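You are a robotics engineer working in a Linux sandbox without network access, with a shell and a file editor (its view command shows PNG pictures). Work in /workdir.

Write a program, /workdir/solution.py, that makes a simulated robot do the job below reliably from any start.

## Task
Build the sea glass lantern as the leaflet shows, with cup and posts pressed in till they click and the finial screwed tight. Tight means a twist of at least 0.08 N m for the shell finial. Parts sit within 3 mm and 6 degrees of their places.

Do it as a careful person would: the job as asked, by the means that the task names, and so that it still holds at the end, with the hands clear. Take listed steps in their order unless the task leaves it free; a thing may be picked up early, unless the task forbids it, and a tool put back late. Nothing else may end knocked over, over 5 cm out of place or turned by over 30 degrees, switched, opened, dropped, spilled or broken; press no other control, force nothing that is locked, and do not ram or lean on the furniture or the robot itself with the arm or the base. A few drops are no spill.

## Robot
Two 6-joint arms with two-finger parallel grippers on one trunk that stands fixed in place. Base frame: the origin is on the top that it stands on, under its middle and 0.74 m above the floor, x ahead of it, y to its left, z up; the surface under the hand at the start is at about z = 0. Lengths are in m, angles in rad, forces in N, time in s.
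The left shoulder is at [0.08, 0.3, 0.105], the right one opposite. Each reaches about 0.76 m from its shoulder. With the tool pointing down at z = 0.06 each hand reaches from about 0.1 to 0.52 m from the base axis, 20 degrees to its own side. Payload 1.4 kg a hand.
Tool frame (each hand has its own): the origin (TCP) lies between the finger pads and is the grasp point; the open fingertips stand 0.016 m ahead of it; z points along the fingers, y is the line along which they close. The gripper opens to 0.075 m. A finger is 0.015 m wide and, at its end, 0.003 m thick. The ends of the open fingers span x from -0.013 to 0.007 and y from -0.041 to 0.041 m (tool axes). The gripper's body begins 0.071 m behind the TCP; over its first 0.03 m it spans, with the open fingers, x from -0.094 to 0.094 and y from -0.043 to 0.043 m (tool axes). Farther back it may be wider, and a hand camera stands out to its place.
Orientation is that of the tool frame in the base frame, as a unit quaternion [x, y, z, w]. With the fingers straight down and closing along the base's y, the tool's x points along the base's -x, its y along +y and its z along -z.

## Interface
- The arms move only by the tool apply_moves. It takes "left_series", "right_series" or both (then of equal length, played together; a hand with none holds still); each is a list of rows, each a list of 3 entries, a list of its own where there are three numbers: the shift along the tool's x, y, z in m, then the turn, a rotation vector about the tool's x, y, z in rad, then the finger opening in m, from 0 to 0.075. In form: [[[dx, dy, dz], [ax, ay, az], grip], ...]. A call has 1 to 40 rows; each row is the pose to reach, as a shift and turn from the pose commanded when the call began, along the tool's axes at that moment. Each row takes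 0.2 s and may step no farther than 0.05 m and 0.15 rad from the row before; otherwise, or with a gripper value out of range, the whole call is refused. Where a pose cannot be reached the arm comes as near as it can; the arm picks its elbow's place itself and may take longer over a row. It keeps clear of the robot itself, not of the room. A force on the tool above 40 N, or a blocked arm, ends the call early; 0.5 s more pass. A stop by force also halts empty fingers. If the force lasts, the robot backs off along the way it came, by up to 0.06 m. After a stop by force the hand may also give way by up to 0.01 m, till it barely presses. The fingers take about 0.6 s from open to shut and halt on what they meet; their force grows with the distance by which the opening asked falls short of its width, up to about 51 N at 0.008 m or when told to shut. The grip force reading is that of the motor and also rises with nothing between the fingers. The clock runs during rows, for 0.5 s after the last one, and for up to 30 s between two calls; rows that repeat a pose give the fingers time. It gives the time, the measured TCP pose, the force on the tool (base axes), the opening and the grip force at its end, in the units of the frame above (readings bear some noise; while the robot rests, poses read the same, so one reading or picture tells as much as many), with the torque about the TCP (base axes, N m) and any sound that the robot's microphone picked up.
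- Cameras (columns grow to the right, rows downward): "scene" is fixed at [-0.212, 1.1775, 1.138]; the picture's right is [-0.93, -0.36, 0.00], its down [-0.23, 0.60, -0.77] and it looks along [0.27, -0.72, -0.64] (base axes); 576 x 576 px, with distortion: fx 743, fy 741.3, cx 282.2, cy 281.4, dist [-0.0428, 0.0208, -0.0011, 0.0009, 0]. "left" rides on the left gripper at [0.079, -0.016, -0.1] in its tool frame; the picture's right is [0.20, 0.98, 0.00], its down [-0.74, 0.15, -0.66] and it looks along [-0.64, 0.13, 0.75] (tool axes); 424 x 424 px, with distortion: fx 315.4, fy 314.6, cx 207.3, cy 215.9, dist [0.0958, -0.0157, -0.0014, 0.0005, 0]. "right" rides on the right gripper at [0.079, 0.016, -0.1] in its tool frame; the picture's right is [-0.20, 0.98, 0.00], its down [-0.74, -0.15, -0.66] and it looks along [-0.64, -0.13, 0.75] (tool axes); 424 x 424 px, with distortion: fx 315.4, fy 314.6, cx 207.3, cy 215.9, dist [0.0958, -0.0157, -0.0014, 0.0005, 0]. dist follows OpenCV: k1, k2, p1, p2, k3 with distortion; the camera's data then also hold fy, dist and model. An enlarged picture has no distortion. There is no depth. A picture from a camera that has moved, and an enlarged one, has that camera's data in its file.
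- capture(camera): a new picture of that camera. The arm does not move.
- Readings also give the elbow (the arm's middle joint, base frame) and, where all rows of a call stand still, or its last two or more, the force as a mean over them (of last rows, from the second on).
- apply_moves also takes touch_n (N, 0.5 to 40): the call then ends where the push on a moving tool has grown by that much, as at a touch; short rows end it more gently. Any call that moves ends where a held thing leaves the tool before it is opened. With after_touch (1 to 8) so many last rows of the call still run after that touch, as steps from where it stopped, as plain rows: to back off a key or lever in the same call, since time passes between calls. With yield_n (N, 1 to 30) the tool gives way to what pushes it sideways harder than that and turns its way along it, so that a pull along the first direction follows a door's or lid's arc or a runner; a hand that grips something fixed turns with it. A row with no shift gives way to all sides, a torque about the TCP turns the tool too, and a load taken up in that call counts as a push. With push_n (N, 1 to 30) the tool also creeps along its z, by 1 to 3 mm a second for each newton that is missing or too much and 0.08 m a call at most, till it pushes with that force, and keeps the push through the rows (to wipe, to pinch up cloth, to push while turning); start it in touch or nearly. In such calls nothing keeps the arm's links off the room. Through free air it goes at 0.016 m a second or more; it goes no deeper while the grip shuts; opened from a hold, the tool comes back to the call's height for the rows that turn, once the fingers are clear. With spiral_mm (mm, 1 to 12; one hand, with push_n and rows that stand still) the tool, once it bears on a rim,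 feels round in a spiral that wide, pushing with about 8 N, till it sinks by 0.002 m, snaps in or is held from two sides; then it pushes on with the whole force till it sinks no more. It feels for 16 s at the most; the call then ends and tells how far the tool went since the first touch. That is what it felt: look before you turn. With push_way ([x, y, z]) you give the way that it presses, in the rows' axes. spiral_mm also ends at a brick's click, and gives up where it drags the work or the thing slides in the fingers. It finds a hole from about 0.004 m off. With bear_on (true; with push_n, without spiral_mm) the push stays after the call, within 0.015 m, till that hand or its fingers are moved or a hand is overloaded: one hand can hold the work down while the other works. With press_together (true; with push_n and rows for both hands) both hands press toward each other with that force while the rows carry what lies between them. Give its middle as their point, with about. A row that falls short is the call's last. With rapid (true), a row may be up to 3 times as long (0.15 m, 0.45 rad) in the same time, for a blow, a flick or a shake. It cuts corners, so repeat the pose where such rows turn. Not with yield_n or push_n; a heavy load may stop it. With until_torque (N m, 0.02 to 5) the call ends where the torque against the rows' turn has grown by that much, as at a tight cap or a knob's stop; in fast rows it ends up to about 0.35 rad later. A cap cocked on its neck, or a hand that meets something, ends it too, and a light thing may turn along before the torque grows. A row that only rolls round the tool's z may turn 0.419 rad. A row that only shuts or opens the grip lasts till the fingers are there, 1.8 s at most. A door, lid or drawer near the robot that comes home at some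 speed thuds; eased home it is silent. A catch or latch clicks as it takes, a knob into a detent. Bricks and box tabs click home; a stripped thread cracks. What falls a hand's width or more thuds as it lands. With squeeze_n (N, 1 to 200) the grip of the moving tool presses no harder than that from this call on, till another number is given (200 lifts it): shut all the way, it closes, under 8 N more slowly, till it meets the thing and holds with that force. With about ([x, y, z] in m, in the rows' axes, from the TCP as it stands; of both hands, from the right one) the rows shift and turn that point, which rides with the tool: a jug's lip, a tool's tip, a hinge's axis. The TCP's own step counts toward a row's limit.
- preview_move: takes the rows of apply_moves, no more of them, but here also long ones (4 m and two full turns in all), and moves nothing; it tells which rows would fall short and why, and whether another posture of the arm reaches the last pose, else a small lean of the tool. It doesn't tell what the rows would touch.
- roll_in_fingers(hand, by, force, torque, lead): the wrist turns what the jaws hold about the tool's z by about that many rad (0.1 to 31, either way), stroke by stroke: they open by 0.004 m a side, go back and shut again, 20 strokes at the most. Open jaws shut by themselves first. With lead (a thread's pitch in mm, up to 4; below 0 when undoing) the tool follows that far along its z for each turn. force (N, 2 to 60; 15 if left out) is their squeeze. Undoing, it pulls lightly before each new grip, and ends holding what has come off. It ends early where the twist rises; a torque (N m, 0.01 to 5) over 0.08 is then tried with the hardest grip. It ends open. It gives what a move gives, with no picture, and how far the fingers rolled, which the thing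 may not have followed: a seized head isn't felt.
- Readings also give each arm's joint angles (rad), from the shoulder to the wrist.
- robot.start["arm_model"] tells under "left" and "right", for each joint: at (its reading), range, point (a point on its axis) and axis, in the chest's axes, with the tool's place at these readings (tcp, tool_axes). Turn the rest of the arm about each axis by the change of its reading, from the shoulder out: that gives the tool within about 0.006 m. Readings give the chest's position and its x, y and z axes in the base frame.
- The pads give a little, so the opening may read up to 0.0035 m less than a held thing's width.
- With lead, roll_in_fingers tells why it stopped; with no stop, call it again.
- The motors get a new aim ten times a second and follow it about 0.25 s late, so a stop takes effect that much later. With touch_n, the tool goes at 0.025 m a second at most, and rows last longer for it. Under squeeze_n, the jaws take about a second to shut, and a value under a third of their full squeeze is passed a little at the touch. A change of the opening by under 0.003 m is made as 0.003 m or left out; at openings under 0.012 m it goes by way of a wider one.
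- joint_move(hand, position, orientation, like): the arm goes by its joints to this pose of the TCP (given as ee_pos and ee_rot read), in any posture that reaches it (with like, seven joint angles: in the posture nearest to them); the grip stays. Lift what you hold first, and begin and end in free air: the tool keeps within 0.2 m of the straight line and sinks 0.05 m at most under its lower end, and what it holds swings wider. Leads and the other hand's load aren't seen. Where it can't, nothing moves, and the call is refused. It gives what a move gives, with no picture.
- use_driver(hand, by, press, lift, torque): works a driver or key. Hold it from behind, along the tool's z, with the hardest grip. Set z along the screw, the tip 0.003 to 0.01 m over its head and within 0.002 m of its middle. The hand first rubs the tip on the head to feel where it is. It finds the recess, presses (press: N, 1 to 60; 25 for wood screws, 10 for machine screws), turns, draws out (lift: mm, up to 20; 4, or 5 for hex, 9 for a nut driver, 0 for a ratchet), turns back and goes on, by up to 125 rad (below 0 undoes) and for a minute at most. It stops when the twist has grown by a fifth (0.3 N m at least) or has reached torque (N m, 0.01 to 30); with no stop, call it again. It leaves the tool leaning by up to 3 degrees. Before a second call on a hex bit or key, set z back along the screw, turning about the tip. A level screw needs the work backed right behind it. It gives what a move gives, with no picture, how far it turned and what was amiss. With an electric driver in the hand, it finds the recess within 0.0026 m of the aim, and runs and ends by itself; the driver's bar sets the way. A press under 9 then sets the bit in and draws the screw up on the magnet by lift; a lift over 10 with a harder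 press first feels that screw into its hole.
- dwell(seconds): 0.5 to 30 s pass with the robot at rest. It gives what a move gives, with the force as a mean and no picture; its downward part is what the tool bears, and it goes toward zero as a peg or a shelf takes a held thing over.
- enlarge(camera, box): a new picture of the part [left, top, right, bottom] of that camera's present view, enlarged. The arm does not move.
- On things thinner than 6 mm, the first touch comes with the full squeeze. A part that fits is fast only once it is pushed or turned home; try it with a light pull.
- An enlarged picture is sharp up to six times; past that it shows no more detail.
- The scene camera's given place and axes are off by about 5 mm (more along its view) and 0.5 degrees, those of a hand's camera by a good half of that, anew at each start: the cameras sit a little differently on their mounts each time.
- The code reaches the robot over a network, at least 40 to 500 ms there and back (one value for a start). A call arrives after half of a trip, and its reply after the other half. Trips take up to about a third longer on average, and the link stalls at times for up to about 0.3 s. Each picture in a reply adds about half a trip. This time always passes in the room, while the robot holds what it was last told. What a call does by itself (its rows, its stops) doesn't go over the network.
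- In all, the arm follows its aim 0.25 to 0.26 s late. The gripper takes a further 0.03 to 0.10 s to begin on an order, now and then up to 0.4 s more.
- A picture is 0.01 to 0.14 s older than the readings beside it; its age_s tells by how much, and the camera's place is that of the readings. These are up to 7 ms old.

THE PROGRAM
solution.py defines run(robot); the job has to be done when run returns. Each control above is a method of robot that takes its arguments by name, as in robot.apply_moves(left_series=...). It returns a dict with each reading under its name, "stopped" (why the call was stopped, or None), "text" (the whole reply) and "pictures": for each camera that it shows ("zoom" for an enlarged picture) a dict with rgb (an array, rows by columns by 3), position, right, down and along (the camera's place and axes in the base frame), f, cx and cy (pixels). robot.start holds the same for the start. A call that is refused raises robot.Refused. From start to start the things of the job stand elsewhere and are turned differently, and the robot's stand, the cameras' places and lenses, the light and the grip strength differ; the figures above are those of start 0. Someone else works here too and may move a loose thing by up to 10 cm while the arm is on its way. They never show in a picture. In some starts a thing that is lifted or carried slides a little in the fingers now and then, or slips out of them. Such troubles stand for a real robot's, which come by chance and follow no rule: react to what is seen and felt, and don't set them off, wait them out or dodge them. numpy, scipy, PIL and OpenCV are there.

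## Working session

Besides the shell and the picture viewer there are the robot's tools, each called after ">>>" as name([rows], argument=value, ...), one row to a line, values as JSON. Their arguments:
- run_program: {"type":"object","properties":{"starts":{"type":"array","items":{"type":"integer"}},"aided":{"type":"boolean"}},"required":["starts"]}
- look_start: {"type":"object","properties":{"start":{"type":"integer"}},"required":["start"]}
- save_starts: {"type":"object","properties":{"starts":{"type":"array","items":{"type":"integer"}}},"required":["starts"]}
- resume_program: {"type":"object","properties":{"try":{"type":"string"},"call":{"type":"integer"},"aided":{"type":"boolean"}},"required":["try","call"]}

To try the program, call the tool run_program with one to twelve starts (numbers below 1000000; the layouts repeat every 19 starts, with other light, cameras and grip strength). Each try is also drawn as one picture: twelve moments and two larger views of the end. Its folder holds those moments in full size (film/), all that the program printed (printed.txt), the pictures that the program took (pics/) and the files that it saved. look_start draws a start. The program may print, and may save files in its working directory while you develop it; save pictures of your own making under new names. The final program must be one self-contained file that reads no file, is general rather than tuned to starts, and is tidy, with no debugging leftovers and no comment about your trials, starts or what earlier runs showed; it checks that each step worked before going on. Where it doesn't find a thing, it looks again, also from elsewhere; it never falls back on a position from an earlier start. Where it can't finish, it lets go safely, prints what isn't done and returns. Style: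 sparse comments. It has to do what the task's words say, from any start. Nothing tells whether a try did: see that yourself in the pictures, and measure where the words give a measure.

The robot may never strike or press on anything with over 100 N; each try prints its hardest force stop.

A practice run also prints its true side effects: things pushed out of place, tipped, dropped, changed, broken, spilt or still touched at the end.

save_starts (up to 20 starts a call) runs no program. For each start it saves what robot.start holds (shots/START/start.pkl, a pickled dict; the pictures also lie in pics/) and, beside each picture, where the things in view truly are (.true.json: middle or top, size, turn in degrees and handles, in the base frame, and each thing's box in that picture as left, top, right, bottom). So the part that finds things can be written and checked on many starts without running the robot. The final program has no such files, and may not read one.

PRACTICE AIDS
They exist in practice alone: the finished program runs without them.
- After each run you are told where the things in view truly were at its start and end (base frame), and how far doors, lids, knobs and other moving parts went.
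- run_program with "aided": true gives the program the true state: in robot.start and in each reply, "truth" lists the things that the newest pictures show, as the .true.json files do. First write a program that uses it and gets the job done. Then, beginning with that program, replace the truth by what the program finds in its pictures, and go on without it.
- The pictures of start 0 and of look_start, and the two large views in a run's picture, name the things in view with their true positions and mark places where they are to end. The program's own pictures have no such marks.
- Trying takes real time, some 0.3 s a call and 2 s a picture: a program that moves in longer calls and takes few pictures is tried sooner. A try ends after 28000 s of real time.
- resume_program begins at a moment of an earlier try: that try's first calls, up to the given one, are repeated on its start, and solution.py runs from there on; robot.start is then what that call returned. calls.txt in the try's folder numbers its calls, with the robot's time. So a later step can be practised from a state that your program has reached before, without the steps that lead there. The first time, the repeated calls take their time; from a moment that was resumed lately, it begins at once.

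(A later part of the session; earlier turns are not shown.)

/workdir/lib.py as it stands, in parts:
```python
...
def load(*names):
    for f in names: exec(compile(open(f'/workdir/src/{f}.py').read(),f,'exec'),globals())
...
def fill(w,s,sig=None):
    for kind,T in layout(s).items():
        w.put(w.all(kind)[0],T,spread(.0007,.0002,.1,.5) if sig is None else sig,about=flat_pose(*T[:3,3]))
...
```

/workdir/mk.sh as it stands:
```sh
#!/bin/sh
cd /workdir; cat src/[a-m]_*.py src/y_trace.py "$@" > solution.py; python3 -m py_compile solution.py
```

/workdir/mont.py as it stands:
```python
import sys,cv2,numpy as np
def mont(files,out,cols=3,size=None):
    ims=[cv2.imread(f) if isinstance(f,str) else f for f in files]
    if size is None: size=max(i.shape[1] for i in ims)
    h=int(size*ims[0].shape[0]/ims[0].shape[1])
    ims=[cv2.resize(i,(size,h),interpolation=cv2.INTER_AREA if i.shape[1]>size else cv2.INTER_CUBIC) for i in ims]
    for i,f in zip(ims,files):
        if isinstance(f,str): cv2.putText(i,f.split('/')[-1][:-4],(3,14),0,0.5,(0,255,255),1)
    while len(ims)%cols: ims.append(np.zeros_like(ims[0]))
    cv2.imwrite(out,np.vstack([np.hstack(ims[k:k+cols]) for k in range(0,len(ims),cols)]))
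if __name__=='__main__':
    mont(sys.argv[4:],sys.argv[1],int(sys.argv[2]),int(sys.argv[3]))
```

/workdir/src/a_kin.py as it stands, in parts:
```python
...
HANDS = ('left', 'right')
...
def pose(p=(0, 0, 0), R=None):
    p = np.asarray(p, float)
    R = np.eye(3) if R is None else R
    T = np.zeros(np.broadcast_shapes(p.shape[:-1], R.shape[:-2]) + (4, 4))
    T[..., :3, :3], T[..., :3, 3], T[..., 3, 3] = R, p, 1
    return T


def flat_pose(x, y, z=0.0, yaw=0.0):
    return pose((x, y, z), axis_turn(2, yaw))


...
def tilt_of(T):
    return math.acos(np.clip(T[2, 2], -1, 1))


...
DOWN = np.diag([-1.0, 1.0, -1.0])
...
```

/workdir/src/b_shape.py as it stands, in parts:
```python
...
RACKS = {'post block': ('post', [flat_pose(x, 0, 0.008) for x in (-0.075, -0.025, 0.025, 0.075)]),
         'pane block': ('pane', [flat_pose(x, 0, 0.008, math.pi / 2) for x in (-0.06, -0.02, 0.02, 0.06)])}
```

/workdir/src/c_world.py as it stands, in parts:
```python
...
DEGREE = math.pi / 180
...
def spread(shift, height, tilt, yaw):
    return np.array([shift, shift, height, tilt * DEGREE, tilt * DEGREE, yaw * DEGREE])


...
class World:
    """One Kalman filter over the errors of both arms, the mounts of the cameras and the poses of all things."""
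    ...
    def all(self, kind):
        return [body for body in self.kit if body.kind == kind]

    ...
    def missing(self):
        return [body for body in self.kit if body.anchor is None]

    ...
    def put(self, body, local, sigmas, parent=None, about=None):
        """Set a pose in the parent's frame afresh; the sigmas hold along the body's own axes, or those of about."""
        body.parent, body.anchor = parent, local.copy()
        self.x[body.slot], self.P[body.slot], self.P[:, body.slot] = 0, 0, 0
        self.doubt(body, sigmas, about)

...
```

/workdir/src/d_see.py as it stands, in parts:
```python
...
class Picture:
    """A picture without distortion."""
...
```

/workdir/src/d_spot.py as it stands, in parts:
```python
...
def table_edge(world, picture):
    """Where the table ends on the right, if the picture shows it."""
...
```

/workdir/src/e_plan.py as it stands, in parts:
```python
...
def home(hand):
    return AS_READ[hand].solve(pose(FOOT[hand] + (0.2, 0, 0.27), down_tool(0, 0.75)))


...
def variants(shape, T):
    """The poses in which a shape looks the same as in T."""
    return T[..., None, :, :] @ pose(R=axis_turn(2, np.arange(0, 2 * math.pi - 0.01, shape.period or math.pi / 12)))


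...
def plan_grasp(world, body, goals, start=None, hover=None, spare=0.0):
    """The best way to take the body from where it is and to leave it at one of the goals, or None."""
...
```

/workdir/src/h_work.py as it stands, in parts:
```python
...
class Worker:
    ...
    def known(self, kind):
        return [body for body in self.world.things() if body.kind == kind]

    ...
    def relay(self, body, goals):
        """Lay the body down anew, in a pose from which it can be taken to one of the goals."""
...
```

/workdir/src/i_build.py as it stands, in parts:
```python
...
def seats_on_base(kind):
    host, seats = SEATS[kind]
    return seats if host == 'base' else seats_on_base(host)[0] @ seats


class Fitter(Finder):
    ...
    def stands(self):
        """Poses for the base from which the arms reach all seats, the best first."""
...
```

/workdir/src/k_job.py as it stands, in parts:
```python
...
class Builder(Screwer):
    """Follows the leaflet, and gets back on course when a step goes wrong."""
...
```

```bash
cd /workdir && cat src/i_build.py src/j_screw.py
```

```text
# ---------------------------------------------------------------- putting parts in their places

# For each kind, the part that bears it and its places on that part.
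SEATS = {'cup': ('base', flat_pose(0, 0, BASE_TOP)[None]), 'candle': ('cup', flat_pose(0, 0, CUP_FLOOR)[None]),
         'post': ('base', pose(square(PITCH, SOCKET_FLOOR))),
         'pane': ('base', np.array([flat_pose(0, 0, 0, k * math.pi / 2) @ flat_pose(0, PITCH, BASE_TOP) for k in (0, 2, 1, 3)])),
         'frame': ('base', flat_pose(0, 0, SOCKET_FLOOR + POST_SHOULDER)[None]), 'roof': ('frame', flat_pose(0, 0, 0.004)[None]),
         'finial': ('roof', flat_pose(0, 0, ROOF_TOP)[None])}
Seat = collections.namedtuple('Seat', 'host local')
CLICKING = ('cup', 'post')
LET_GO = spread(0.001, 0.002, 1.5, 2)


def seats_on_base(kind):
    host, seats = SEATS[kind]
    return seats if host == 'base' else seats_on_base(host)[0] @ seats


class Fitter(Finder):
    """Puts parts on the base."""

    @property
    def base(self):
        return self.world.all('base')[0]

    @property
    def panes(self):
        """The two blue panes, then the two green ones."""
        return sorted(self.world.all('pane'), key=lambda pane: -pane.blueness)

    def stands(self):
        """Poses for the base from which the arms reach all seats, the best first."""
        world, now = self.world, self.world.pose(self.base)
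        steps = [(0.0, 0.0)] + [r * p[:2] for r in (0.022, 0.045, 0.07, 0.1) for p in circle(1, 0, 12)]
        stands, costs = [now], [-0.25]
        for step, slack in itertools.product(steps, (-0.15, 0, 0.15)):
            x, y = now[:2, 3] + step
            by = wrap(math.atan2(y - FOOT['right'][1], x - FOOT['right'][0]) + math.pi / 4 + slack - yaw_of(now), math.pi / 2)
            stands.append(flat_pose(x, y, 0, yaw_of(now) + by))
            costs.append(0.3 * abs(by) + 4 * np.linalg.norm(step))
        stands, costs = np.array(stands), np.array(costs)
        for kind in ('post', 'pane', 'frame', 'roof'):
            some = self.known(kind)[::3]
            for body in some:
                goals = variants(body.shape, stands[:, None] @ seats_on_base(kind))
                costs += ease(world, kind, world.pose(body), goals).max(1) / len(some)
        rest = [body for body in world.things() if body not in world.family(self.base) and body.parent is None]
        around = np.vstack([apply(world.pose(body), body.shape.skin) for body in rest] + [POLE[:1, :3] + circle(0.065, 0)]
                           + [FOOT[hand] + rectangle(x, 0.04, 0) for hand in HANDS for x in (0.03, 0.05)]) * (1, 1, 0) + 0.012 * UP
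        for k in np.flatnonzero(np.isfinite(costs))[1:]:
            gaps = self.base.shape.distance(apply(inverse(line(now, stands[k], 8)), around)).min(1)
            costs[k] += np.inf if gaps[1:].min() < min(0.008, gaps[0]) else 20 * max(0.035 - gaps[-1], 0)
        return [stands[k] for k in np.argsort(costs) if np.isfinite(costs[k])]

    def serves(self, stand):
        """Whether the panes, which are the hardest to place, can reach all their seats on a base that stands there."""
        return all(plan_grasp(self.world, pane, variants(pane.shape, stand @ seat), spare=0.008)
                   for seat in SEATS['pane'][1] for pane in self.known('pane')[::3])

    def place_base(self):
        """Slide and turn the base till all its seats are in good reach."""
        world, rig, base = self.world, self.rig, self.base
        for _ in range(4):
            now = world.pose(base)
            for stand in filter(self.serves, self.stands()[:40]):
                if np.allclose(stand, now):
                    return
                grasp = plan_grasp(world, base, stand[None], hover=0.0)
                if grasp:
                    break
            else:
                raise Failed('there is no place for the base from which its seats are in reach')
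            note('base from', now[:2, 3] * 1000, 'by', difference(stand, now) * 1000)  # DEBUG
            self.take(base, grasp)
            hand, grip, arm = grasp.hand, inverse(world.local(base)), world.arm(grasp.hand)
            rig.follow(hand, arm.solve(line(world.pose(base), shifted(stand, world.pose(base)[2, 3] * UP), 12)[1:] @ grip), 0.25)
            for _ in range(3):
                lag = np.clip(arm.solve(stand @ grip) - world.joints(hand), -0.06, 0.06)
                rig.send(hand, np.linspace(rig.aim[hand], rig.aim[hand] + lag, 5)[1:])
            rig.send(hand, np.linspace(rig.aim[hand], world.q[hand], 4)[1:])
            T = world.pose(base)
            self.release(base, None, flat_pose(*T[:2, 3], 0, yaw_of(T)), spread(0.006, 0.0002, 0.1, 5))
            if not self.look(hand, world.family(base))[0]:
                raise Astray(base)
            note('base missed by', difference(world.pose(base), stand) * 1000)  # DEBUG

    def place(self, seat):
        return self.world.pose(seat.host) @ seat.local

    def offset(self, body, seat):
        return difference(self.world.pose(body), self.place(seat))

    def over(self, body, seat, rise):
        """The tool pose that holds the body that far above its seat."""
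        return shifted(self.place(seat), rise * UP) @ inverse(self.world.local(body))

    def meeting(self, body, seat):
        """Points on the foot of a held body, and where they are to enter."""
        foot = body.shape.corners[body.shape.corners[:, 2] < 0.012]
        mouth = shifted(self.place(seat), HANDLING[body.kind].entry * UP)
        return np.vstack([apply(self.world.pose(body), foot), apply(mouth, foot)])

    def sight_in(self, body, seat, margin=0.025):
        """Look at a held body together with its seat, with every camera that has them in view."""
        world, hand, points = self.world, body.parent, self.meeting(body, seat)
        verdicts = []
        for camera in (hand, 'scene', other(hand)):
            if camera == hand or self.in_view(camera, points, [body, seat.host]).mean() > 0.5:
                verdicts.append(self.look(camera, world.family(self.base), [body], points=points, margin=margin if camera == hand else 0.03))
                note('   sight', camera, verdicts[-1], self.offset(body, seat) * 1000, '+-%.2f' % (1000 * world.doubt_between(body, seat.host, points.mean(0))[0]))  # DEBUG
        for thing, seen in zip((self.base, body), zip(*verdicts)):
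            if False in seen and True not in seen:
                raise Astray(thing)

    def call_observer(self, body, seat):
        """Bring the other hand's camera to where it looks across the direction that is most in doubt."""
        world, hand, points = self.world, body.parent, self.meeting(body, seat)
        middle = points.mean(0)
        doubtful = world.doubt_between(body, seat.host, middle)[1]
        tools = [self.over(body, seat, 0), backed_off(self.over(body, seat, 0)), world.pose(hand)]

        def cost(q, eyes):
            return 2 * (unit(eyes - middle) @ doubtful) ** 2 + 3 * np.linalg.norm(eyes - middle, axis=1)

        self.watch(other(hand), points, cost, (0.16, 0.4), (15, 55), self.swept(hand, world.arm(hand).solve(np.array(tools))), [body, seat.host])

    def aim_at(self, body, seat, scatter):
        """Bring a held body just above the mouth of its seat, off by a chance amount. Gives that amount."""
        rig, hand, entry = self.rig, body.parent, HANDLING[body.kind].entry
        stray = np.r_[self.random.normal(0, scatter, 2), 0]
        rig.slide(hand, self.over(body, seat, entry + 0.007), 0.2)
        rig.creep(hand, shifted(self.over(body, seat, entry + 0.004), stray))
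        self.sight_in(body, seat)
        rig.nudge(hand, shifted(self.over(body, seat, entry + 0.002), stray), self.world.local(body)[:3, 3])
        note('   aimed', self.offset(body, seat) * 1000)  # DEBUG
        return stray

    def enter(self, body, seat):
        """Lower a held body from above its seat till it has slipped in."""
        world, rig, hand, entry = self.world, self.rig, body.parent, HANDLING[body.kind].entry
        depth = 0.022 if body.kind == 'pane' else entry
        self.sight_in(body, seat, 0.1)
        for attempt in range(7):
            if attempt in (1, 4):
                self.call_observer(body, seat)
            stray = self.aim_at(body, seat, 0.0003 * max(attempt - 1, 0))
            for rise in np.linspace(entry - 0.002, entry - depth, int(depth / 0.006) + 2):
                rig.creep(hand, shifted(self.over(body, seat, rise), stray))
                note('   down to %.1f' % (rise * 1000), self.offset(body, seat) * 1000, rig.reply[hand + '_force'])  # DEBUG
                if self.offset(body, seat)[2] > rise + 0.005:
                    break
            if self.offset(body, seat)[2] < entry - 0.55 * depth:
                return
            rig.slide(hand, self.over(body, seat, entry + 0.01), 0.2)
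            world.doubt(body, SLIDING, np.eye(4))
        raise Failed(f'the {body} would not go into its place')

    def press(self, body):
        """Press a held body home, a little harder each time. True if it clicked."""
        rig, hand = self.rig, body.parent
        rest, force = rig.aim[hand], 0
        for more in (10, 17, 24, 31, 37):
            if rig.clicked:
                break
            if rig.lean(hand, rest, self.world.pose(body)[:3, 3], force, more):
                return rig.clicked
            force = more
            note('   press', force, rig.reply[hand + '_force'], rig.clicked)  # DEBUG
        rig.lean(hand, rest, self.world.pose(body)[:3, 3], force, 0)
        return rig.clicked

    def free_seats(self, body):
        """The places on its host that are still open to a part. Panes of one colour go opposite each other."""
        world, (host, places) = self.world, SEATS[body.kind]
        if body.kind == 'pane':
            places = places[:2] if body in self.panes[:2] else places[2:]
        taken = [world.local(part)[:3, 3] for part in world.children(self.base) if part.kind == body.kind]
        return np.array([place for place in places if all(np.linalg.norm(place[:3, 3] - spot) > 0.02 for spot in taken)])

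    def fetch(self, body):
        """Take a part and hold it above one of its places. Gives that seat."""
        world, host = self.world, self.known(SEATS[body.kind][0])[0]
        options = variants(body.shape, self.free_seats(body)).reshape(-1, 4, 4)
        grasp = plan_grasp(world, body, world.pose(host) @ options)
        if not grasp:
            self.relay(body, world.pose(host) @ options)
            grasp = plan_grasp(world, body, world.pose(host) @ options)
        if not grasp:
            raise Failed(f'no arm can take the {body} to its place')
        hand, seat = grasp.hand, Seat(host, options[grasp.goal])
        if body.parent not in HANDS:
            self.take(body, grasp)
        hover = world.arm(hand).solve(self.over(body, seat, HANDLING[body.kind].entry + HOVER))
        note('   hover', hover, 'tilt %.0f' % (tilt_of(world.arm(hand).forward(hover) @ pose(R=DOWN)) / DEGREE))  # DEBUG
        self.go(hand, hover)
        world.doubt(body, SLIDING, np.eye(4))
        return seat

    def lower(self, body, seat):
        """Take a part that has entered its seat all the way down."""
        rig, hand = self.rig, body.parent
        if body.kind == 'pane':
            for rise in np.linspace(self.offset(body, seat)[2], 0, 5)[1:]:
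                rig.slide(hand, self.over(body, seat, rise), 0.2)
                note('   down to %.1f' % (rise * 1000), self.offset(body, seat) * 1000, rig.reply[hand + '_force'])  # DEBUG
                if self.offset(body, seat)[2] > rise + 0.008:
                    raise Failed('the pane stuck in its grooves')
        rig.creep(hand, self.over(body, seat, -0.002))
        if body.kind in CLICKING and not self.press(body):
            raise Failed(f'the {body} did not click')

    def sits(self, body):
        """Whether a part that was put on the base is within bounds of a seat."""
        goals = variants(body.shape, seats_on_base(body.kind)).reshape(-1, 4, 4)
        misses = np.array([difference(self.world.local(body), goal) for goal in goals])
        limits = np.array([0.003, 0.003, 0.0035, 0.09, 0.09, 0.09 if body.shape.period else np.inf])
        return (np.abs(misses) < limits).all(1).any()

    def seat(self, body):
        """Fetch a part, put it in its place and see that it is there."""
        world, rig, base = self.world, self.rig, self.base
        seat = self.fetch(body)
        hand = body.parent
        rig.clicked = False
        try:
            self.enter(body, seat)
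            self.lower(body, seat)
        except Failed:
            if rig.holds(hand, body):
                self.lift(hand, max(HANDLING[body.kind].entry + HOVER - self.offset(body, seat)[2], 0))
            raise
        note('   seated', self.offset(body, seat) * 1000, rig.reply[hand + '_force'])  # DEBUG
        self.release(body, base, inverse(world.pose(base)) @ self.place(seat), LET_GO)
        seen = [self.look(camera, world.family(base), [body], points=self.corners([body]), margin=0.025)[1] for camera in (hand, 'scene')]
        note('   verify', self.offset(body, seat) * 1000)  # DEBUG
        trace_truth(self, body)  # DEBUG
        if True not in seen or not self.sits(body):
            raise Astray(body)


# ---------------------------------------------------------------- screwing the finial on

THREAD_START = 0.0062
THREAD_PITCH = 0.001
STROKE_GRASP = pinch(0, math.pi / 4, (0, 0, 0.017)) @ flat_pose(0, 0, -0.008)
STROKE_OPENING = 0.048
# The twist that is read includes up to 0.08 N m of the joints' friction.
TIGHT = 0.08 + 0.1


class Screwer(Fitter):
    """Turns the finial in strokes about the stud, since the hand cannot point straight down at that height."""

    def circling(self, hand, seat, tool, turns, rise):
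        return self.world.arm(hand).reach(shifted(self.place(seat), rise * UP) @ pose(R=axis_turn(2, turns)) @ tool)

    def longest_stroke(self, hand, finial, seat, tool, rise):
        """The longest clockwise run of turns about the stud that the arm can follow."""
        turns = np.arange(540, -180, -4) * DEGREE
        q, room = self.circling(hand, seat, tool, turns, rise)
        free = room > 0.03
        if free.any():
            free[free] = Room(self.world, hand, STROKE_OPENING, [finial], ()).clearance(q[free]) > 0.002
        runs = [turns[list(run)] for good, run in itertools.groupby(range(len(turns)), free.__getitem__) if good]
        return max(runs, key=len, default=())

    def start_thread(self, finial):
        """Set the finial on the stud, turn it till the thread has it, and let go."""
        world, rig = self.world, self.rig
        seat = self.fetch(finial)
        hand = finial.parent
        for attempt in range(5):
            turns = self.longest_stroke(hand, finial, seat, inverse(world.local(finial)), THREAD_START)
            if len(turns) < 6:
                raise Failed('the arm has no room to turn the finial')
            seat, turns = Seat(seat.host, seat.local @ flat_pose(0, 0, 0, turns[0])), turns - turns[0]
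            self.go(hand, world.arm(hand).solve(self.over(finial, seat, 0.022)),
                    self.circling(hand, seat, inverse(world.local(finial)), turns[::4], 0.0)[0])
            self.sight_in(finial, seat, 0.05)
            if attempt == 1:
                self.call_observer(finial, seat)
            self.aim_at(finial, seat, 0.0003 * attempt)
            for rise in (0.007, 0.003):
                rig.creep(hand, self.over(finial, seat, rise))
            tool = inverse(world.local(finial))
            if self.on_stud(finial, seat):
                self.make_way(hand, self.circling(hand, seat, tool, turns[::4], 0.0)[0])
                rig.follow(hand, self.circling(hand, seat, tool, turns, 0.0025)[0], 0.7)
                turned = Seat(seat.host, seat.local @ flat_pose(0, 0, 0, turns[-1]))
                if self.on_stud(finial, turned):
                    rig.creep(hand, self.over(finial, turned, THREAD_START))
                    world.put(finial, inverse(world.pose(self.base)) @ shifted(self.place(turned), THREAD_START * UP),
                              spread(0.0005, 0.001, 1, 0), self.base)
                    rig.set_grip(hand, STROKE_OPENING)
                    rig.follow(hand, self.circling(hand, seat, tool, turns[:len(turns) // 2:-1], THREAD_START)[0])
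                    return self.withdraw(hand, STROKE_OPENING)
                rig.follow(hand, self.circling(hand, seat, tool, turns[::-1], THREAD_START)[0], 0.7)
            self.lift(hand, 0.018)
        raise Failed('the finial would not go onto its stud')

    def on_stud(self, finial, seat):
        self.world.doubt(finial, SLIDING, np.eye(4))
        with contextlib.suppress(Astray):
            self.sight_in(finial, seat)
            offset = self.offset(finial, seat)
            return offset[2] < THREAD_START + 0.001 and np.linalg.norm(offset[:2]) < 0.002 and np.linalg.norm(offset[3:5]) < 5 * DEGREE
        return False

    def height(self, hand, finial, seat):
        """How far the finial is seen to stand above the roof."""
        self.world.doubt(finial, spread(0.0005, 0.001, 0.5, 0))
        if not any(self.look(camera, self.world.family(self.base), points=self.corners([finial]), margin=0.02)[0] for camera in (hand, 'scene')):
            self.withdraw(hand, STROKE_OPENING)
            raise Astray(finial)
        note('   height', self.offset(finial, seat) * 1000)  # DEBUG
        return self.offset(finial, seat)[2]

    def stroke(self, hand, finial, seat, turns, rise, squeeze, **options):
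        """Grip, turn through the turns and open. Gives the twist at the end, and whether the turn was stopped early."""
        world, rig = self.world, self.rig
        before = wrap(yaw_of(inverse(self.place(seat)) @ world.pose(hand) @ inverse(STROKE_GRASP)) - turns[0])
        rig.follow(hand, self.circling(hand, seat, STROKE_GRASP, turns[0] + np.linspace(before, 0, 30), rise)[0])
        if not 0.023 < rig.set_grip(hand, 0.0, squeeze_n=squeeze) < 0.031:
            self.withdraw(hand, STROKE_OPENING)
            raise Astray(finial)
        cut = rig.follow(hand, self.circling(hand, seat, STROKE_GRASP, turns, rise - 0.0015)[0], **options)
        lever = world.pose(hand)[:3, 3] - self.place(seat)[:3, 3]
        twist = (rig.reply[hand + '_ft_torque'] + np.cross(lever, rig.reply[hand + '_force']))[2]
        note('   stroke', squeeze, 'twist %.2f' % twist, rig.reply[hand + '_ft_torque'], rig.reply[hand + '_force'], rig.reply[hand + '_grasp_force'], cut and cut[:80])  # DEBUG
        rig.set_grip(hand, STROKE_OPENING)
        return twist, bool(cut)

    def screw(self, finial):
        """Screw the finial down, then tighten it with a grip that is just firm enough."""
        world, seat = self.world, Seat(self.known('roof')[0], SEATS['finial'][1][0])
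        strokes = {hand: self.longest_stroke(hand, finial, seat, STROKE_GRASP, 0.0) for hand in HANDS}
        hand, turns = max(strokes.items(), key=lambda item: len(item[1]))
        if len(turns) < 6:
            raise Failed('no arm has room to turn the finial')
        middle, rise, squeeze = turns[len(turns) // 2 - 2:][:4], max(self.offset(finial, seat)[2], 0), 17
        tool = shifted(self.place(seat), rise * UP) @ flat_pose(0, 0, 0, middle[0]) @ STROKE_GRASP
        note('screw', hand, 'stroke %.0f' % (np.ptp(turns) / DEGREE))  # DEBUG
        self.rig.grip[hand] = STROKE_OPENING
        self.go(hand, world.arm(hand).solve(backed_off(tool, 0.05)), self.circling(hand, seat, STROKE_GRASP, turns[::4], 0.0)[0])
        rise = max(self.height(hand, finial, seat), 0)
        self.rig.slide(hand, shifted(self.place(seat), rise * UP) @ flat_pose(0, 0, 0, middle[0]) @ STROKE_GRASP)
        for count in range(int(10 * 2 * math.pi / np.ptp(turns))):
            twist, stopped = self.stroke(hand, finial, seat, turns, rise, 13, until_torque=0.12)
            if stopped or twist > 0.12 or count % 3 == 2:
                rise = max(self.height(hand, finial, seat), 0)
            if rise < 0.0013 and (stopped or twist > 0.12):
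                twists = [self.stroke(hand, finial, seat, middle, rise, squeeze)[0] for _ in range(2)]
                if min(twists) > TIGHT:
                    return self.withdraw(hand, STROKE_OPENING)
                squeeze = min(squeeze + 3, 26)
        self.withdraw(hand, STROKE_OPENING)
        raise Failed('the finial did not come tight')
```

```bash
cd /workdir && cat src/k_job.py src/y_trace.py lib.py t_fin.py ed.py
```

```text
# ---------------------------------------------------------------- the job

TRIES = 6


class Builder(Screwer):
    """Follows the leaflet, and gets back on course when a step goes wrong."""

    def __init__(self, robot):
        super().__init__(robot)
        self.tight = False

    def unplaced(self):
        """The parts that are not yet on the base, in the leaflet's order."""
        world = self.world
        parts = [*world.all('cup'), *world.all('candle'), *world.all('post'), *self.panes, *world.all('frame'), *world.all('roof'), *world.all('finial')]
        return [part for part in parts if part.parent is not self.base]

    def let_go(self, body):
        """Lower a held body onto a free part of the table by touch, and open the fingers."""
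        world, rig, hand = self.world, self.rig, body.parent
        T, middle = world.pose(hand), apply(world.pose(body), body.shape.middle)
        lowest = min(self.corners([body])[:, 2].min(), apply(T, (0, 0, 0.02))[2])
        tools = np.array([flat_pose(*spot[:2], 0, yaw) @ flat_pose(*-middle[:2], 0.02 - lowest) @ T
                          for spot in self.free_spots(body) for yaw in (0, 0.5, -0.5, 1, -1)]).reshape(-1, 4, 4)
        q, room = world.arm(hand).reach(tools)
        for posture in q[room > 0.05]:
            if body.kind != 'base' and Room(world, hand).clearance(posture)[0] > 0.01:
                with contextlib.suppress(NoWay):
                    self.go(hand, posture)
                    rig.slide(hand, shifted(world.pose(hand), -0.03 * UP), 0.2, touch_n=6)
                    break
        world.forget(body)
        self.withdraw(hand, HANDLING[body.kind].opening)

    def inspect(self, body, host):
        """See from two places whether a body is on its host as believed."""
        world, verdicts, eyes = self.world, [], []
        points = self.corners([body])
        middle = points.mean(0)

        def cost(q, places):
            return 3 * np.linalg.norm(places - middle, axis=1) + sum(2 * (unit(places - middle) @ unit(eye - middle)) for eye in eyes)

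        for hand in sorted(HANDS, key=lambda hand: np.linalg.norm(FOOT[hand] - middle)) * 2:
            if len(verdicts) < 2 and self.watch(hand, points, cost, (0.22, 0.4), (30, 80), but=[body]):
                eyes.append(world.pose(world.cameras[hand])[:3, 3])
                picture = self.rig.picture(hand, points, 0.05)
                if self.see(picture, [member for member in world.family(host) if member is not body]) is False:
                    verdicts.append((False, False))
                else:
                    verdicts.append((True, observe(world, picture, [body], 0.7, 40)))
                sketch(world, picture, text=str(verdicts[-1]))  # DEBUG
        note('   inspect', body, verdicts)  # DEBUG
        if verdicts and not any(host_seen for host_seen, _ in verdicts):
            world.forget(host)
            return True
        return any(seen for _, seen in verdicts)

    def berths(self, body):
        """Free seats and rack slots that a part could have dropped into, each with what bears it."""
        world = self.world
        places = [(self.base, place) for place in seats_on_base(body.kind)] if body.kind in SEATS and body in self.unplaced()[:1] else []
        places += [(world.all(rack)[0], place) for rack, (kind, slots) in RACKS.items() if kind == body.kind for place in slots]
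        return [(host, place) for host, place in places if host.anchor is not None and
                all(np.linalg.norm(world.local(part)[:3, 3] - place[:3, 3]) > 0.01 for part in world.children(host) if part is not body)]

    def recover(self, body):
        """Find a thing again that was not where it should be."""
        world, holder = self.world, body.parent
        was = apply(world.pose(body), body.shape.middle) * (1, 1, 0)
        note('RECOVER', body, holder, was)  # DEBUG
        if holder in HANDS and self.rig.holds(holder, body):
            self.let_go(body)
            was = world.pose(holder)[:3, 3] * (1, 1, 0)
        elif holder in HANDS:
            world.forget(body)
            self.withdraw(holder, HANDLING[body.kind].opening)
            for host, place in self.berths(body):
                if body.anchor is None and np.linalg.norm((world.pose(host) @ place)[:2, 3] - was[:2]) < 0.02:
                    world.put(body, place, 2 * LET_GO, host)
                    if not self.inspect(body, host):
                        world.forget(body)
                    elif host is self.base and body.kind in CLICKING:
                        self.loosen(body)
        elif holder is None:
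            world.forget(body)
        else:
            world.doubt(body, 2 * LET_GO)
            if not self.inspect(body, holder):
                world.forget(body)
            elif holder is self.base and body.kind != 'finial' and not self.sits(body):
                self.loosen(body)
        self.lost_near = was

    def loosen(self, body):
        """Count a part that is on the base, but not rightly, as one that has yet to be placed."""
        self.world.put(body, self.world.pose(body), LET_GO)
        body.checked = True

    def persist(self, step):
        """Try a step till it works, finding again what goes astray."""
        lost, self.lost_near = None, None
        for tries_left in range(TRIES, -1, -1):
            try:
                if lost:
                    self.recover(lost)
                if self.world.missing() and self.lost_near is not None:
                    self.explore(lambda: not self.world.missing() + self.world.unchecked(), self.lost_near)
                return step()
            except (Failed, self.rig.robot.Refused) as trouble:
                note('TROUBLE', trouble)  # DEBUG
                checkpoint(self, 'trouble%d' % self.rig.robot.calls)  # DEBUG
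                lost = getattr(trouble, 'body', None)
                if not tries_left:
                    raise

    def next_step(self):
        part = (self.unplaced() or [None])[0]
        if part is None:
            self.screw(self.world.all('finial')[0])
            self.tight = True
        elif part.kind == 'finial':
            self.start_thread(part)
        else:
            if part.kind == 'cup' and part.parent not in HANDS:
                self.place_base()
            self.seat(part)

    def build(self):
        self.survey()
        checkpoint(self, 'survey')  # DEBUG
        while not self.tight:
            self.persist(self.next_step)
            checkpoint(self, 'left%d' % len(self.unplaced()))  # DEBUG

    def finish(self):
        """Leave the hands empty and clear of the work."""
        for hand in HANDS:
            with contextlib.suppress(Failed, self.rig.robot.Refused):
                for body in self.world.children(hand):
                    self.let_go(body)
                self.park(hand)


def run(robot):
    robot = Counted(robot)  # DEBUG
    builder = Builder(robot)
    try:
        builder.build()
    except (Failed, robot.Refused) as trouble:
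        left = [str(part) for part in builder.unplaced()] + ['tightening the finial']
        print(f'Stopped, as {trouble}. Not done: {", ".join(left)}.')
    builder.finish()
    builder.rig.picture('scene', builder.corners(builder.world.family(builder.base)), 0.03)  # DEBUG
    checkpoint(builder, 'end')  # DEBUG
    save_calls()  # DEBUG


import pickle, time
LOG = open('log.txt', 'w', buffering=1)
PICS = []
T0 = time.time()
np.set_printoptions(precision=2, suppress=True, linewidth=200)


def note(*words):
    print('%4d' % (time.time() - T0), *words, file=LOG)


CALLS = []


def trace_call(rig, hand, cut, options):
    r = rig.reply
    CALLS.append(dict(hand=hand, aim=rig.aim[hand], q=rig.world.q[hand], F=r[hand + '_force'], M=r[hand + '_ft_torque'], gap=r[hand + '_finger_gap'],
                      text=r['text'], clock=r['clock'], truth=r.get('truth'), options=options))
    odd = [l for l in r['text'].split('\n') if l and not l.startswith(('left_', 'right_', 'clock', 'chest', 'truth', 'Moved', 'Done', 'left joints', 'right joints'))]
    if cut or any(w in r['text'] for w in ('click', 'thud', 'crack', 'sound', 'heard')):
        note('   call', len(CALLS), hand, 'CUT' if cut else '', cut, ' / '.join(odd)[:300])


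def trace_picture(rig, picture, data):
    picture.number = len(PICS)
    PICS.append(None)


def sketch(world, picture, bodies=None, text=''):
    im = picture.rgb[..., ::-1].copy()
    bodies = world.things() if bodies is None else bodies
    for x in Sight(world, picture, bodies, 5).pixels if bodies else ():
        cv2.circle(im, (int(round(x[0] * 16)), int(round(x[1] * 16))), 10, (0, 0, 255), -1, cv2.LINE_AA, 4)
    cv2.putText(im, '%d %s %s' % (picture.number, picture.camera[0], text), (3, 14), 0, 0.5, (0, 255, 255), 1)
    cv2.imwrite('s%03d.jpg' % picture.number, im, [cv2.IMWRITE_JPEG_QUALITY, 88])


def save_calls():
    pickle.dump(CALLS, open('calls.pkl', 'wb'))


KIND = {'lantern base': 'base', 'corner post': 'post', 'sea glass pane': 'pane', 'top frame': 'frame', 'lantern roof': 'roof', 'candle cup': 'cup',
        'votive candle': 'candle', 'shell finial': 'finial', 'post block': 'post block', 'pane block': 'pane block'}


class Counted:
    def __init__(self, robot):
        self.robot, self.start, self.Refused, self.calls, self.truth = robot, robot.start, robot.Refused, 0, None

    def __getattr__(self, name):
        def call(**kw):
            self.calls += 1
            r = getattr(self.robot, name)(**kw)
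            self.truth = r.get('truth') or self.truth
            return r
        return call


def trace_truth(worker, body):
    truth = getattr(worker.rig.robot, 'truth', None)
    if truth:
        p = worker.world.pose(body)[:3, 3]
        t = min((t for t in truth if KIND.get(t['name']) == body.kind), key=lambda t: np.linalg.norm(t['centre'][:2] - p[:2]), default=None)
        note('   truth', t and (t['centre'], t['foot_top_z'], t['yaw'], t['tilt']), 'mine', p * 1000)


class Saver(pickle.Pickler):
    def persistent_id(self, thing):
        if isinstance(thing, type) and globals().get(thing.__name__) is thing:
            return 'class', thing.__name__
        if isinstance(thing, Shape):
            return 'shape', next(k for k, s in SHAPES.items() if s is thing)
        if isinstance(thing, Counted):
            return 'robot', ''


def restore(path, robot):
    class Loader(pickle.Unpickler):
        def persistent_load(self, key):
            return {'class': globals(), 'shape': SHAPES, 'robot': {'': robot}}[key[0]][key[1]]
    worker, calls, pictures = Loader(open(path, 'rb')).load()
    if robot:
        robot.calls = calls
    return worker


def checkpoint(worker, name):
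    Saver(open(f'ck_{name}.pkl', 'wb')).dump((worker, worker.rig.robot.calls, len(PICS)))
    note('CHECKPOINT', name, 'call', worker.rig.robot.calls)
import pickle,sys,time,glob,os,re
def load(*names):
    for f in names: exec(compile(open(f'/workdir/src/{f}.py').read(),f,'exec'),globals())
load(*[os.path.basename(f)[:-3] for f in sorted(glob.glob('/workdir/src/[a-m]_*.py'))])
np.set_printoptions(precision=4,suppress=True,linewidth=170)
from mont import mont
KIND={'lantern base':'base','corner post':'post','sea glass pane':'pane','top frame':'frame','lantern roof':'roof','candle cup':'cup','votive candle':'candle','shell finial':'finial','post block':'post block','pane block':'pane block'}
def true_pose(t):
    if t['name']=='shell finial' and t['tilt']>45: return pose(t['centre'],axis_turn(2,np.radians(t['yaw']+270))@axis_turn(0,np.pi/2))@pose((0,0,-.022))
    return flat_pose(*t['centre'][:2],t['foot_top_z'][0],np.radians(t['yaw']))
def draw(world,pic,bodies=None,color=(0,0,255),text=''):
    im=pic.rgb[...,::-1].copy()
    for x in Sight(world,pic,bodies or world.things(),4).pixels: cv2.circle(im,(int(round(x[0]*16)),int(round(x[1]*16))),10,color,-1,cv2.LINE_AA,4)
    cv2.putText(im,text,(3,14),0,0.5,(0,255,255),1)
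    return im
def truth_world(s):
    import json
    st=pickle.load(open(f'/workdir/shots/{s}/start.pkl','rb')); w=World(st); seen=set()
    for c in ('scene','left','right'):
        for t in json.load(open(f'/workdir/shots/{s}/pics/000_{c}.true.json'))['things']:
            kind=KIND.get(t['name'])
            if kind in(None,'post','pane') or kind in seen: continue
            seen.add(kind); b=w.add(kind); w.put(b,true_pose(t),spread(.001,.0002,.1,1))
            if kind in RACKS:
                for L in RACKS[kind][1]: w.put(w.add(RACKS[kind][0]),L,spread(.0003,.0002,.2,.3),b)
    w.put(w.add('leaflet'),flat_pose(0.61,-0.045),spread(.05,0,0,10))
    for h in HANDS: w.q[h]=home(h)
    w.wall=-0.55
    return w
def of(w,kind): return [b for b in w.things() if b.kind==kind]
def run_pictures(run):
    """Yields (number, camera, data, readings {hand:(q,gap)}) for the pictures of a run."""
    import json
    run=glob.glob('/workdir/runs/'+run)[0]
    C=pickle.load(open(run+'/calls.pkl','rb')); fs=sorted(glob.glob(run+'/pics/*.json'))
    fs=[f for f in fs if not os.path.basename(f).startswith('000') and 'true' not in f]
    k=-1; n=0; state={}
    for l in open(run+'/calls.txt'):
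        l=l.split()
        if l[3]=='apply_moves': k+=1; state[C[k]['hand']]=(C[k]['q'],C[k]['gap'])
        elif l[3] in('capture','enlarge'):
            d=json.load(open(fs[n])); d['rgb']=cv2.imread(fs[n][:-4]+'png')[...,::-1].copy(); n+=1
            cam='scene' if d['position'][2]>0.7 else min(state,key=lambda h:np.linalg.norm(apply(AS_READ[h].forward(state[h][0]),(0.079,0,-0.1))-d['position']))
            yield n-1,cam,d,dict(state)
def checkpoint_of(run,name):
    g=globals()
    if 'restore' not in g:
        exec(open('/workdir/src/y_trace.py').read().replace("open('log.txt', 'w', buffering=1)","sys.stdout").replace('np.set_printoptions','dict'),g)
    return restore(glob.glob('/workdir/runs/'+run)[0]+f'/ck_{name}.pkl',None)
LAYOUT={}
def layout(s):
    """kind -> true pose at the start of layout s%19, from all truth on file."""
    import json
    s%=19
    if s not in LAYOUT:
        ts=[t for c in ('scene','left','right') for t in json.load(open(f'/workdir/shots/{s}/pics/000_{c}.true.json'))['things']]
        for f in glob.glob(f'/workdir/runs/018_start{s+19}/survey.pkl'): ts+=[t for p in pickle.load(open(f,'rb'))['pics'] for t in p['truth'] or []]
        L={}
        for t in ts:
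            kind=KIND.get(t['name'],'leaflet' if t['name']=='lantern leaflet' else None)
            if kind and kind not in L and kind not in('post','pane'): L[kind]=true_pose(t) if kind!='leaflet' else flat_pose(*t['centre'][:2],0,np.radians(t['yaw']+90))
        LAYOUT[s]=L
    return LAYOUT[s]
def fill(w,s,sig=None):
    for kind,T in layout(s).items():
        w.put(w.all(kind)[0],T,spread(.0007,.0002,.1,.5) if sig is None else sig,about=flat_pose(*T[:3,3]))
def start_of(run):
    import json
    run=glob.glob('/workdir/runs/'+run)[0]; s=int(run.split('start')[-1])
    return pickle.load(open(f'/workdir/shots/{s}/start.pkl','rb')) if s<19 else pickle.load(open(run+'/survey.pkl','rb'))['start']
exec(open('lib.py').read())
note=lambda *a:print('    ',*a)
class Stop(Exception): pass
for s in range(19):
    w=truth_world(s); w.put(of(w,'leaflet')[0],flat_pose(0.615,{6:.01,13:.01,0:-.09,9:-.075,4:-.11}.get(s,-0.045)),spread(0,0,0,0)); k=Fitter.__new__(Fitter); k.world=w
    if not k.known('finial') or not k.known('base') or not k.known('roof') or not k.known('frame'): print(s,'missing'); continue
    base=k.base; st=k.stands()[0]; w.put(base,st,spread(0,0,0,0))
    for kind in ('cup','candle','post','pane','frame','roof'):
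        for b,L in zip(k.known(kind),seats_on_base(kind)): w.put(b,L,spread(0,0,0,0),base)
    f=k.known('finial')[0]; goals=variants(f.shape,st@seats_on_base('finial'))[0]; t=time.time()
    g=plan_grasp(w,f,goals)
    print(s,w.pose(f)[:2,3],w.pose(f)[:2,2],g and (g.hand,round(tilt_of(g.tool@pose(R=DOWN))/DEGREE),g.postures[1].round(2)),'%.1fs'%(time.time()-t))
    if not g:
        k.take=lambda b,g:print('     take',g.hand,g.postures[1].round(2)); k.set_down=lambda b,r:None
        try: k.relay(f,goals)
        except Failed as e: print(e)
        print('     %.1fs'%(time.time()-t))
def sub(f,a,b,n=1):
    f='/workdir/src/'+f+'.py'; s=open(f).read(); assert s.count(a)>=1,(f,a); open(f,'w').write(s.replace(a,b) if n==0 else s.replace(a,b,n))
def between(f,a,b,new):
    f='/workdir/src/'+f+'.py'; s=open(f).read(); i=s.index(a); j=s.index(b,i) if b else len(s); open(f,'w').write(s[:i]+new+s[j:])
```

```bash
cd /workdir && cat > t_fin.py <<'E'
exec(open('lib.py').read())
note=lambda *a:print('    ',*a)
WALL={}
for s in (map(int,sys.argv[1:]) if sys.argv[1:] else range(19)):
    st=pickle.load(open(f'shots/{s}/start.pkl','rb')); w=World(st); fill(w,s)
    if w.all('leaflet')[0].anchor is None: w.put(w.all('leaflet')[0],flat_pose(0.615,-0.045),spread(0,0,0,0))
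    for b in w.kit: b.checked=True
    for h in HANDS: w.q[h]=home(h)
    w.wall=table_edge(w,Picture('scene',st['pictures']['scene'])) or -0.48
    k=Builder.__new__(Builder); k.world=w
    if w.missing(): print(s,'missing',[str(b) for b in w.missing()]); 
    if not k.known('finial') or not k.known('base') or not k.known('roof') or not k.known('frame'): continue
    base=k.base; stand=k.stands()[0]; w.put(base,stand,spread(0,0,0,0))
    for b in w.missing():
        if b.kind in RACKS: w.put(b,flat_pose(2,2),spread(0,0,0,0))
    for kind in ('cup','candle','post','pane','frame','roof'):
        for b,L in zip(w.all(kind),seats_on_base(kind)): w.put(b,L,spread(0,0,0,0),base)
    f=k.known('finial')[0]; goals=variants(f.shape,stand@seats_on_base('finial'))[0]; t=time.time()
    g=plan_grasp(w,f,goals)
    print(s,'wall %.2f'%w.wall,'base',stand[:2,3],w.pose(f)[:2,3],w.pose(f)[:2,2],g and (g.hand,round(tilt_of(g.tool@pose(R=DOWN))/DEGREE),g.postures[1].round(2)),'%.1fs'%(time.time()-t))
    if not g:
        k.take=lambda b,g:print('     take',g.hand,g.postures[1].round(2)); k.set_down=lambda b,r:None
        try: k.relay(f,goals)
        except Failed as e: print(e)
        print('     %.1fs'%(time.time()-t))
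E
OMP_NUM_THREADS=1 python3 t_fin.py
```

```text
0 wall -0.59 base [0.213 0.05 ] [ 0.4467 -0.1087] [-0.2588 -0.9659] ('right', 50, array([ 0.1 ,  0.43,  2.07,  0.37,  0.65, -2.03])) 0.0s
1 wall -0.59 base [ 0.331 -0.098] [ 0.3086 -0.454 ] [ 0.2924 -0.9563] None 0.0s
     relay finial [ 0.2844 -0.3556  0.014 ] [0.7071 0.7071 0.    ]
     take right [-0.62  0.21  2.02  0.79 -0.11 -0.65]
     0.2s
2 wall -0.61 base [ 0.203 -0.104] [ 0.3109 -0.3211] [0.2756 0.9613] ('right', 60, array([ 0.38,  0.41,  1.98,  1.1 , -0.4 ,  0.84])) 0.0s
3 wall -0.48 base [ 0.184 -0.022] [ 0.3027 -0.2302] [-0.4848  0.8746] None 0.1s
     relay finial [ 0.2844 -0.2044  0.014 ] [ 0.7071 -0.7071  0.    ]
     take right [ 0.13  0.09  2.19  0.91  0.08 -1.19]
     0.6s
4 wall -0.62 base [ 0.248  -0.0619] [ 0.4727 -0.4869] [0.1045 0.9945] ('right', 70, array([-0.16,  0.69,  1.43,  1.01, -0.35,  1.63])) 0.0s
5 wall -0.48 base [ 0.248 -0.052] [ 0.2433 -0.5073] [-0.9703  0.2419] None 0.0s
no arm can take the finial to its place
     1.2s
6 wall -0.56 base [0.252 0.06 ] [ 0.5776 -0.304 ] [-0.5736  0.8192] None 0.0s
     relay finial [ 0.4356 -0.3644  0.014 ] [-0.7071 -0.7071  0.    ]
     take right [-0.06  0.78  1.18  0.88  0.02 -0.93]
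     0.4s
7 wall -0.61 base [ 0.1805 -0.04  ] [ 0.3765 -0.1839] [-0.9336  0.3584] None 0.0s
     relay finial [ 0.38  -0.202  0.014] [0. 1. 0.]
     take right [ 0.25  0.54  1.62  1.14  0.1  -0.61]
     0.5s
8 wall -0.59 base [ 0.335 -0.05 ] [ 0.1329 -0.1953] [-0.9063  0.4226] ('right', 75, array([ 1.72, -0.33,  2.59,  1.02, -0.21,  0.97])) 0.0s
9 wall -0.55 base [ 0.284 -0.154] [ 0.5812 -0.4781] [0.9903 0.1392] None 0.0s
     relay finial [ 0.2444 -0.3956  0.014 ] [0.7071 0.7071 0.    ]
     take right [-0.26  0.92  0.98  0.75 -0.05  0.48]
     0.2s
10 wall -0.48 base [0.3239 0.034 ] [ 0.2644 -0.2457] [-0.1564  0.9877] ('right', 75, array([ 0.7 ,  0.07,  2.27,  0.95, -0.22,  1.01])) 0.0s
11 missing ['candle']
11 wall -0.48 base [0.366 0.029] [ 0.1099 -0.2339] [ 0.9613 -0.2756] ('right', 60, array([ 0.14,  0.04,  2.48,  1.12,  0.21, -0.37])) 0.0s
12 wall -0.48 base [ 0.331  -0.0404] [ 0.2828 -0.3564] [ 0.6018 -0.7986] ('right', 80, array([-0.32,  0.4 ,  1.85,  1.2 , -0.11, -0.65])) 0.1s
13 wall -0.46 base [0.271 0.022] [ 0.5483 -0.2852] [ 0.9848 -0.1736] None 0.0s
     relay finial [ 0.4044 -0.3556  0.014 ] [0.7071 0.7071 0.    ]
     take right [-0.07  0.88  1.02  0.96  0.22 -0.17]
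     0.3s
14 wall -0.63 base [ 0.347 -0.046] [ 0.5646 -0.3866] [-0.7071  0.7071] None 0.0s
     relay finial [ 0.3156 -0.3644  0.014 ] [-0.7071 -0.7071  0.    ]
     take right [-0.09  0.68  1.38  0.68 -0.33 -0.63]
     0.4s
15 wall -0.48 base [ 0.323 -0.076] [ 0.2781 -0.4481] [-0.6428 -0.766 ] None 0.0s
no arm can take the finial to its place
     1.7s
16 wall -0.48 base [0.257 0.028] [ 0.1537 -0.3716] [0.9205 0.3907] ('right', 60, array([-0.07,  0.17,  2.33,  1.13, -0.23,  0.42])) 0.0s
17 wall -0.60 base [ 0.3169 -0.102 ] [ 0.1595 -0.4069] [-0.0698  0.9976] None 0.0s
     relay finial [ 0.2044 -0.3956  0.014 ] [0.7071 0.7071 0.    ]
     take right [-0.8  -0.51  2.61  0.92 -0.12 -0.69]
     0.4s
18 wall -0.48 base [0.322 0.038] [ 0.1247 -0.3096] [0.9205 0.3907] None 0.1s
no arm can take the finial to its place
     1.5s
```

```bash
cd /workdir && ./mk.sh && grep -h "edge" runs/021_*/log.txt | grep -v None | head -5; for d in runs/019_* runs/020_* runs/021_*; do echo $d $(grep " edge " $d/log.txt | grep -v None | awk '{printf "%s:%.3f ", substr($4,1,1), $5}'); done
```

```text
   5    edge 0 scene -0.5720000000000001
  36    edge 17 left -0.5780000000000001
  53    edge 25 left -0.5780000000000001
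  83    edge 35 scene -0.5840000000000001
   6    edge 0 scene -0.5510000000000002
runs/019_start19
runs/019_start20
runs/019_start21
runs/019_start22
runs/019_start23
runs/019_start24
runs/019_start26
runs/019_start27
runs/020_start19 s:-0.578 l:-0.569 s:-0.581
runs/020_start20 s:-0.578 l:-0.572
runs/020_start21 s:-0.584 l:-0.581 l:-0.578 s:-0.584 r:-0.587
runs/020_start25 s:-0.482 l:-0.482 l:-0.479 s:-0.482 r:-0.485
runs/020_start28 s:-0.575 l:-0.581 s:-0.578 l:-0.581 l:-0.584 l:-0.581
runs/020_start29 s:-0.491 s:-0.485
runs/020_start30 s:-0.479 l:-0.482 l:-0.473 l:-0.482 s:-0.485 l:-0.485
runs/020_start37 l:-0.488 l:-0.488
runs/021_start21 s:-0.572 l:-0.578 l:-0.578 s:-0.584
runs/021_start28 s:-0.551 l:-0.581 s:-0.581
runs/021_start31 s:-0.572 l:-0.578 l:-0.581 s:-0.578
runs/021_start32 s:-0.488 s:-0.482 r:-0.485
runs/021_start33 s:-0.587 l:-0.566 r:-0.584 s:-0.584
runs/021_start34 s:-0.557 l:-0.572 s:-0.581
runs/021_start35 s:-0.494 l:-0.482 l:-0.482 s:-0.482 r:-0.488
runs/021_start36 s:-0.569 r:-0.581 s:-0.575 l:-0.578 l:-0.578 l:-0.578
```

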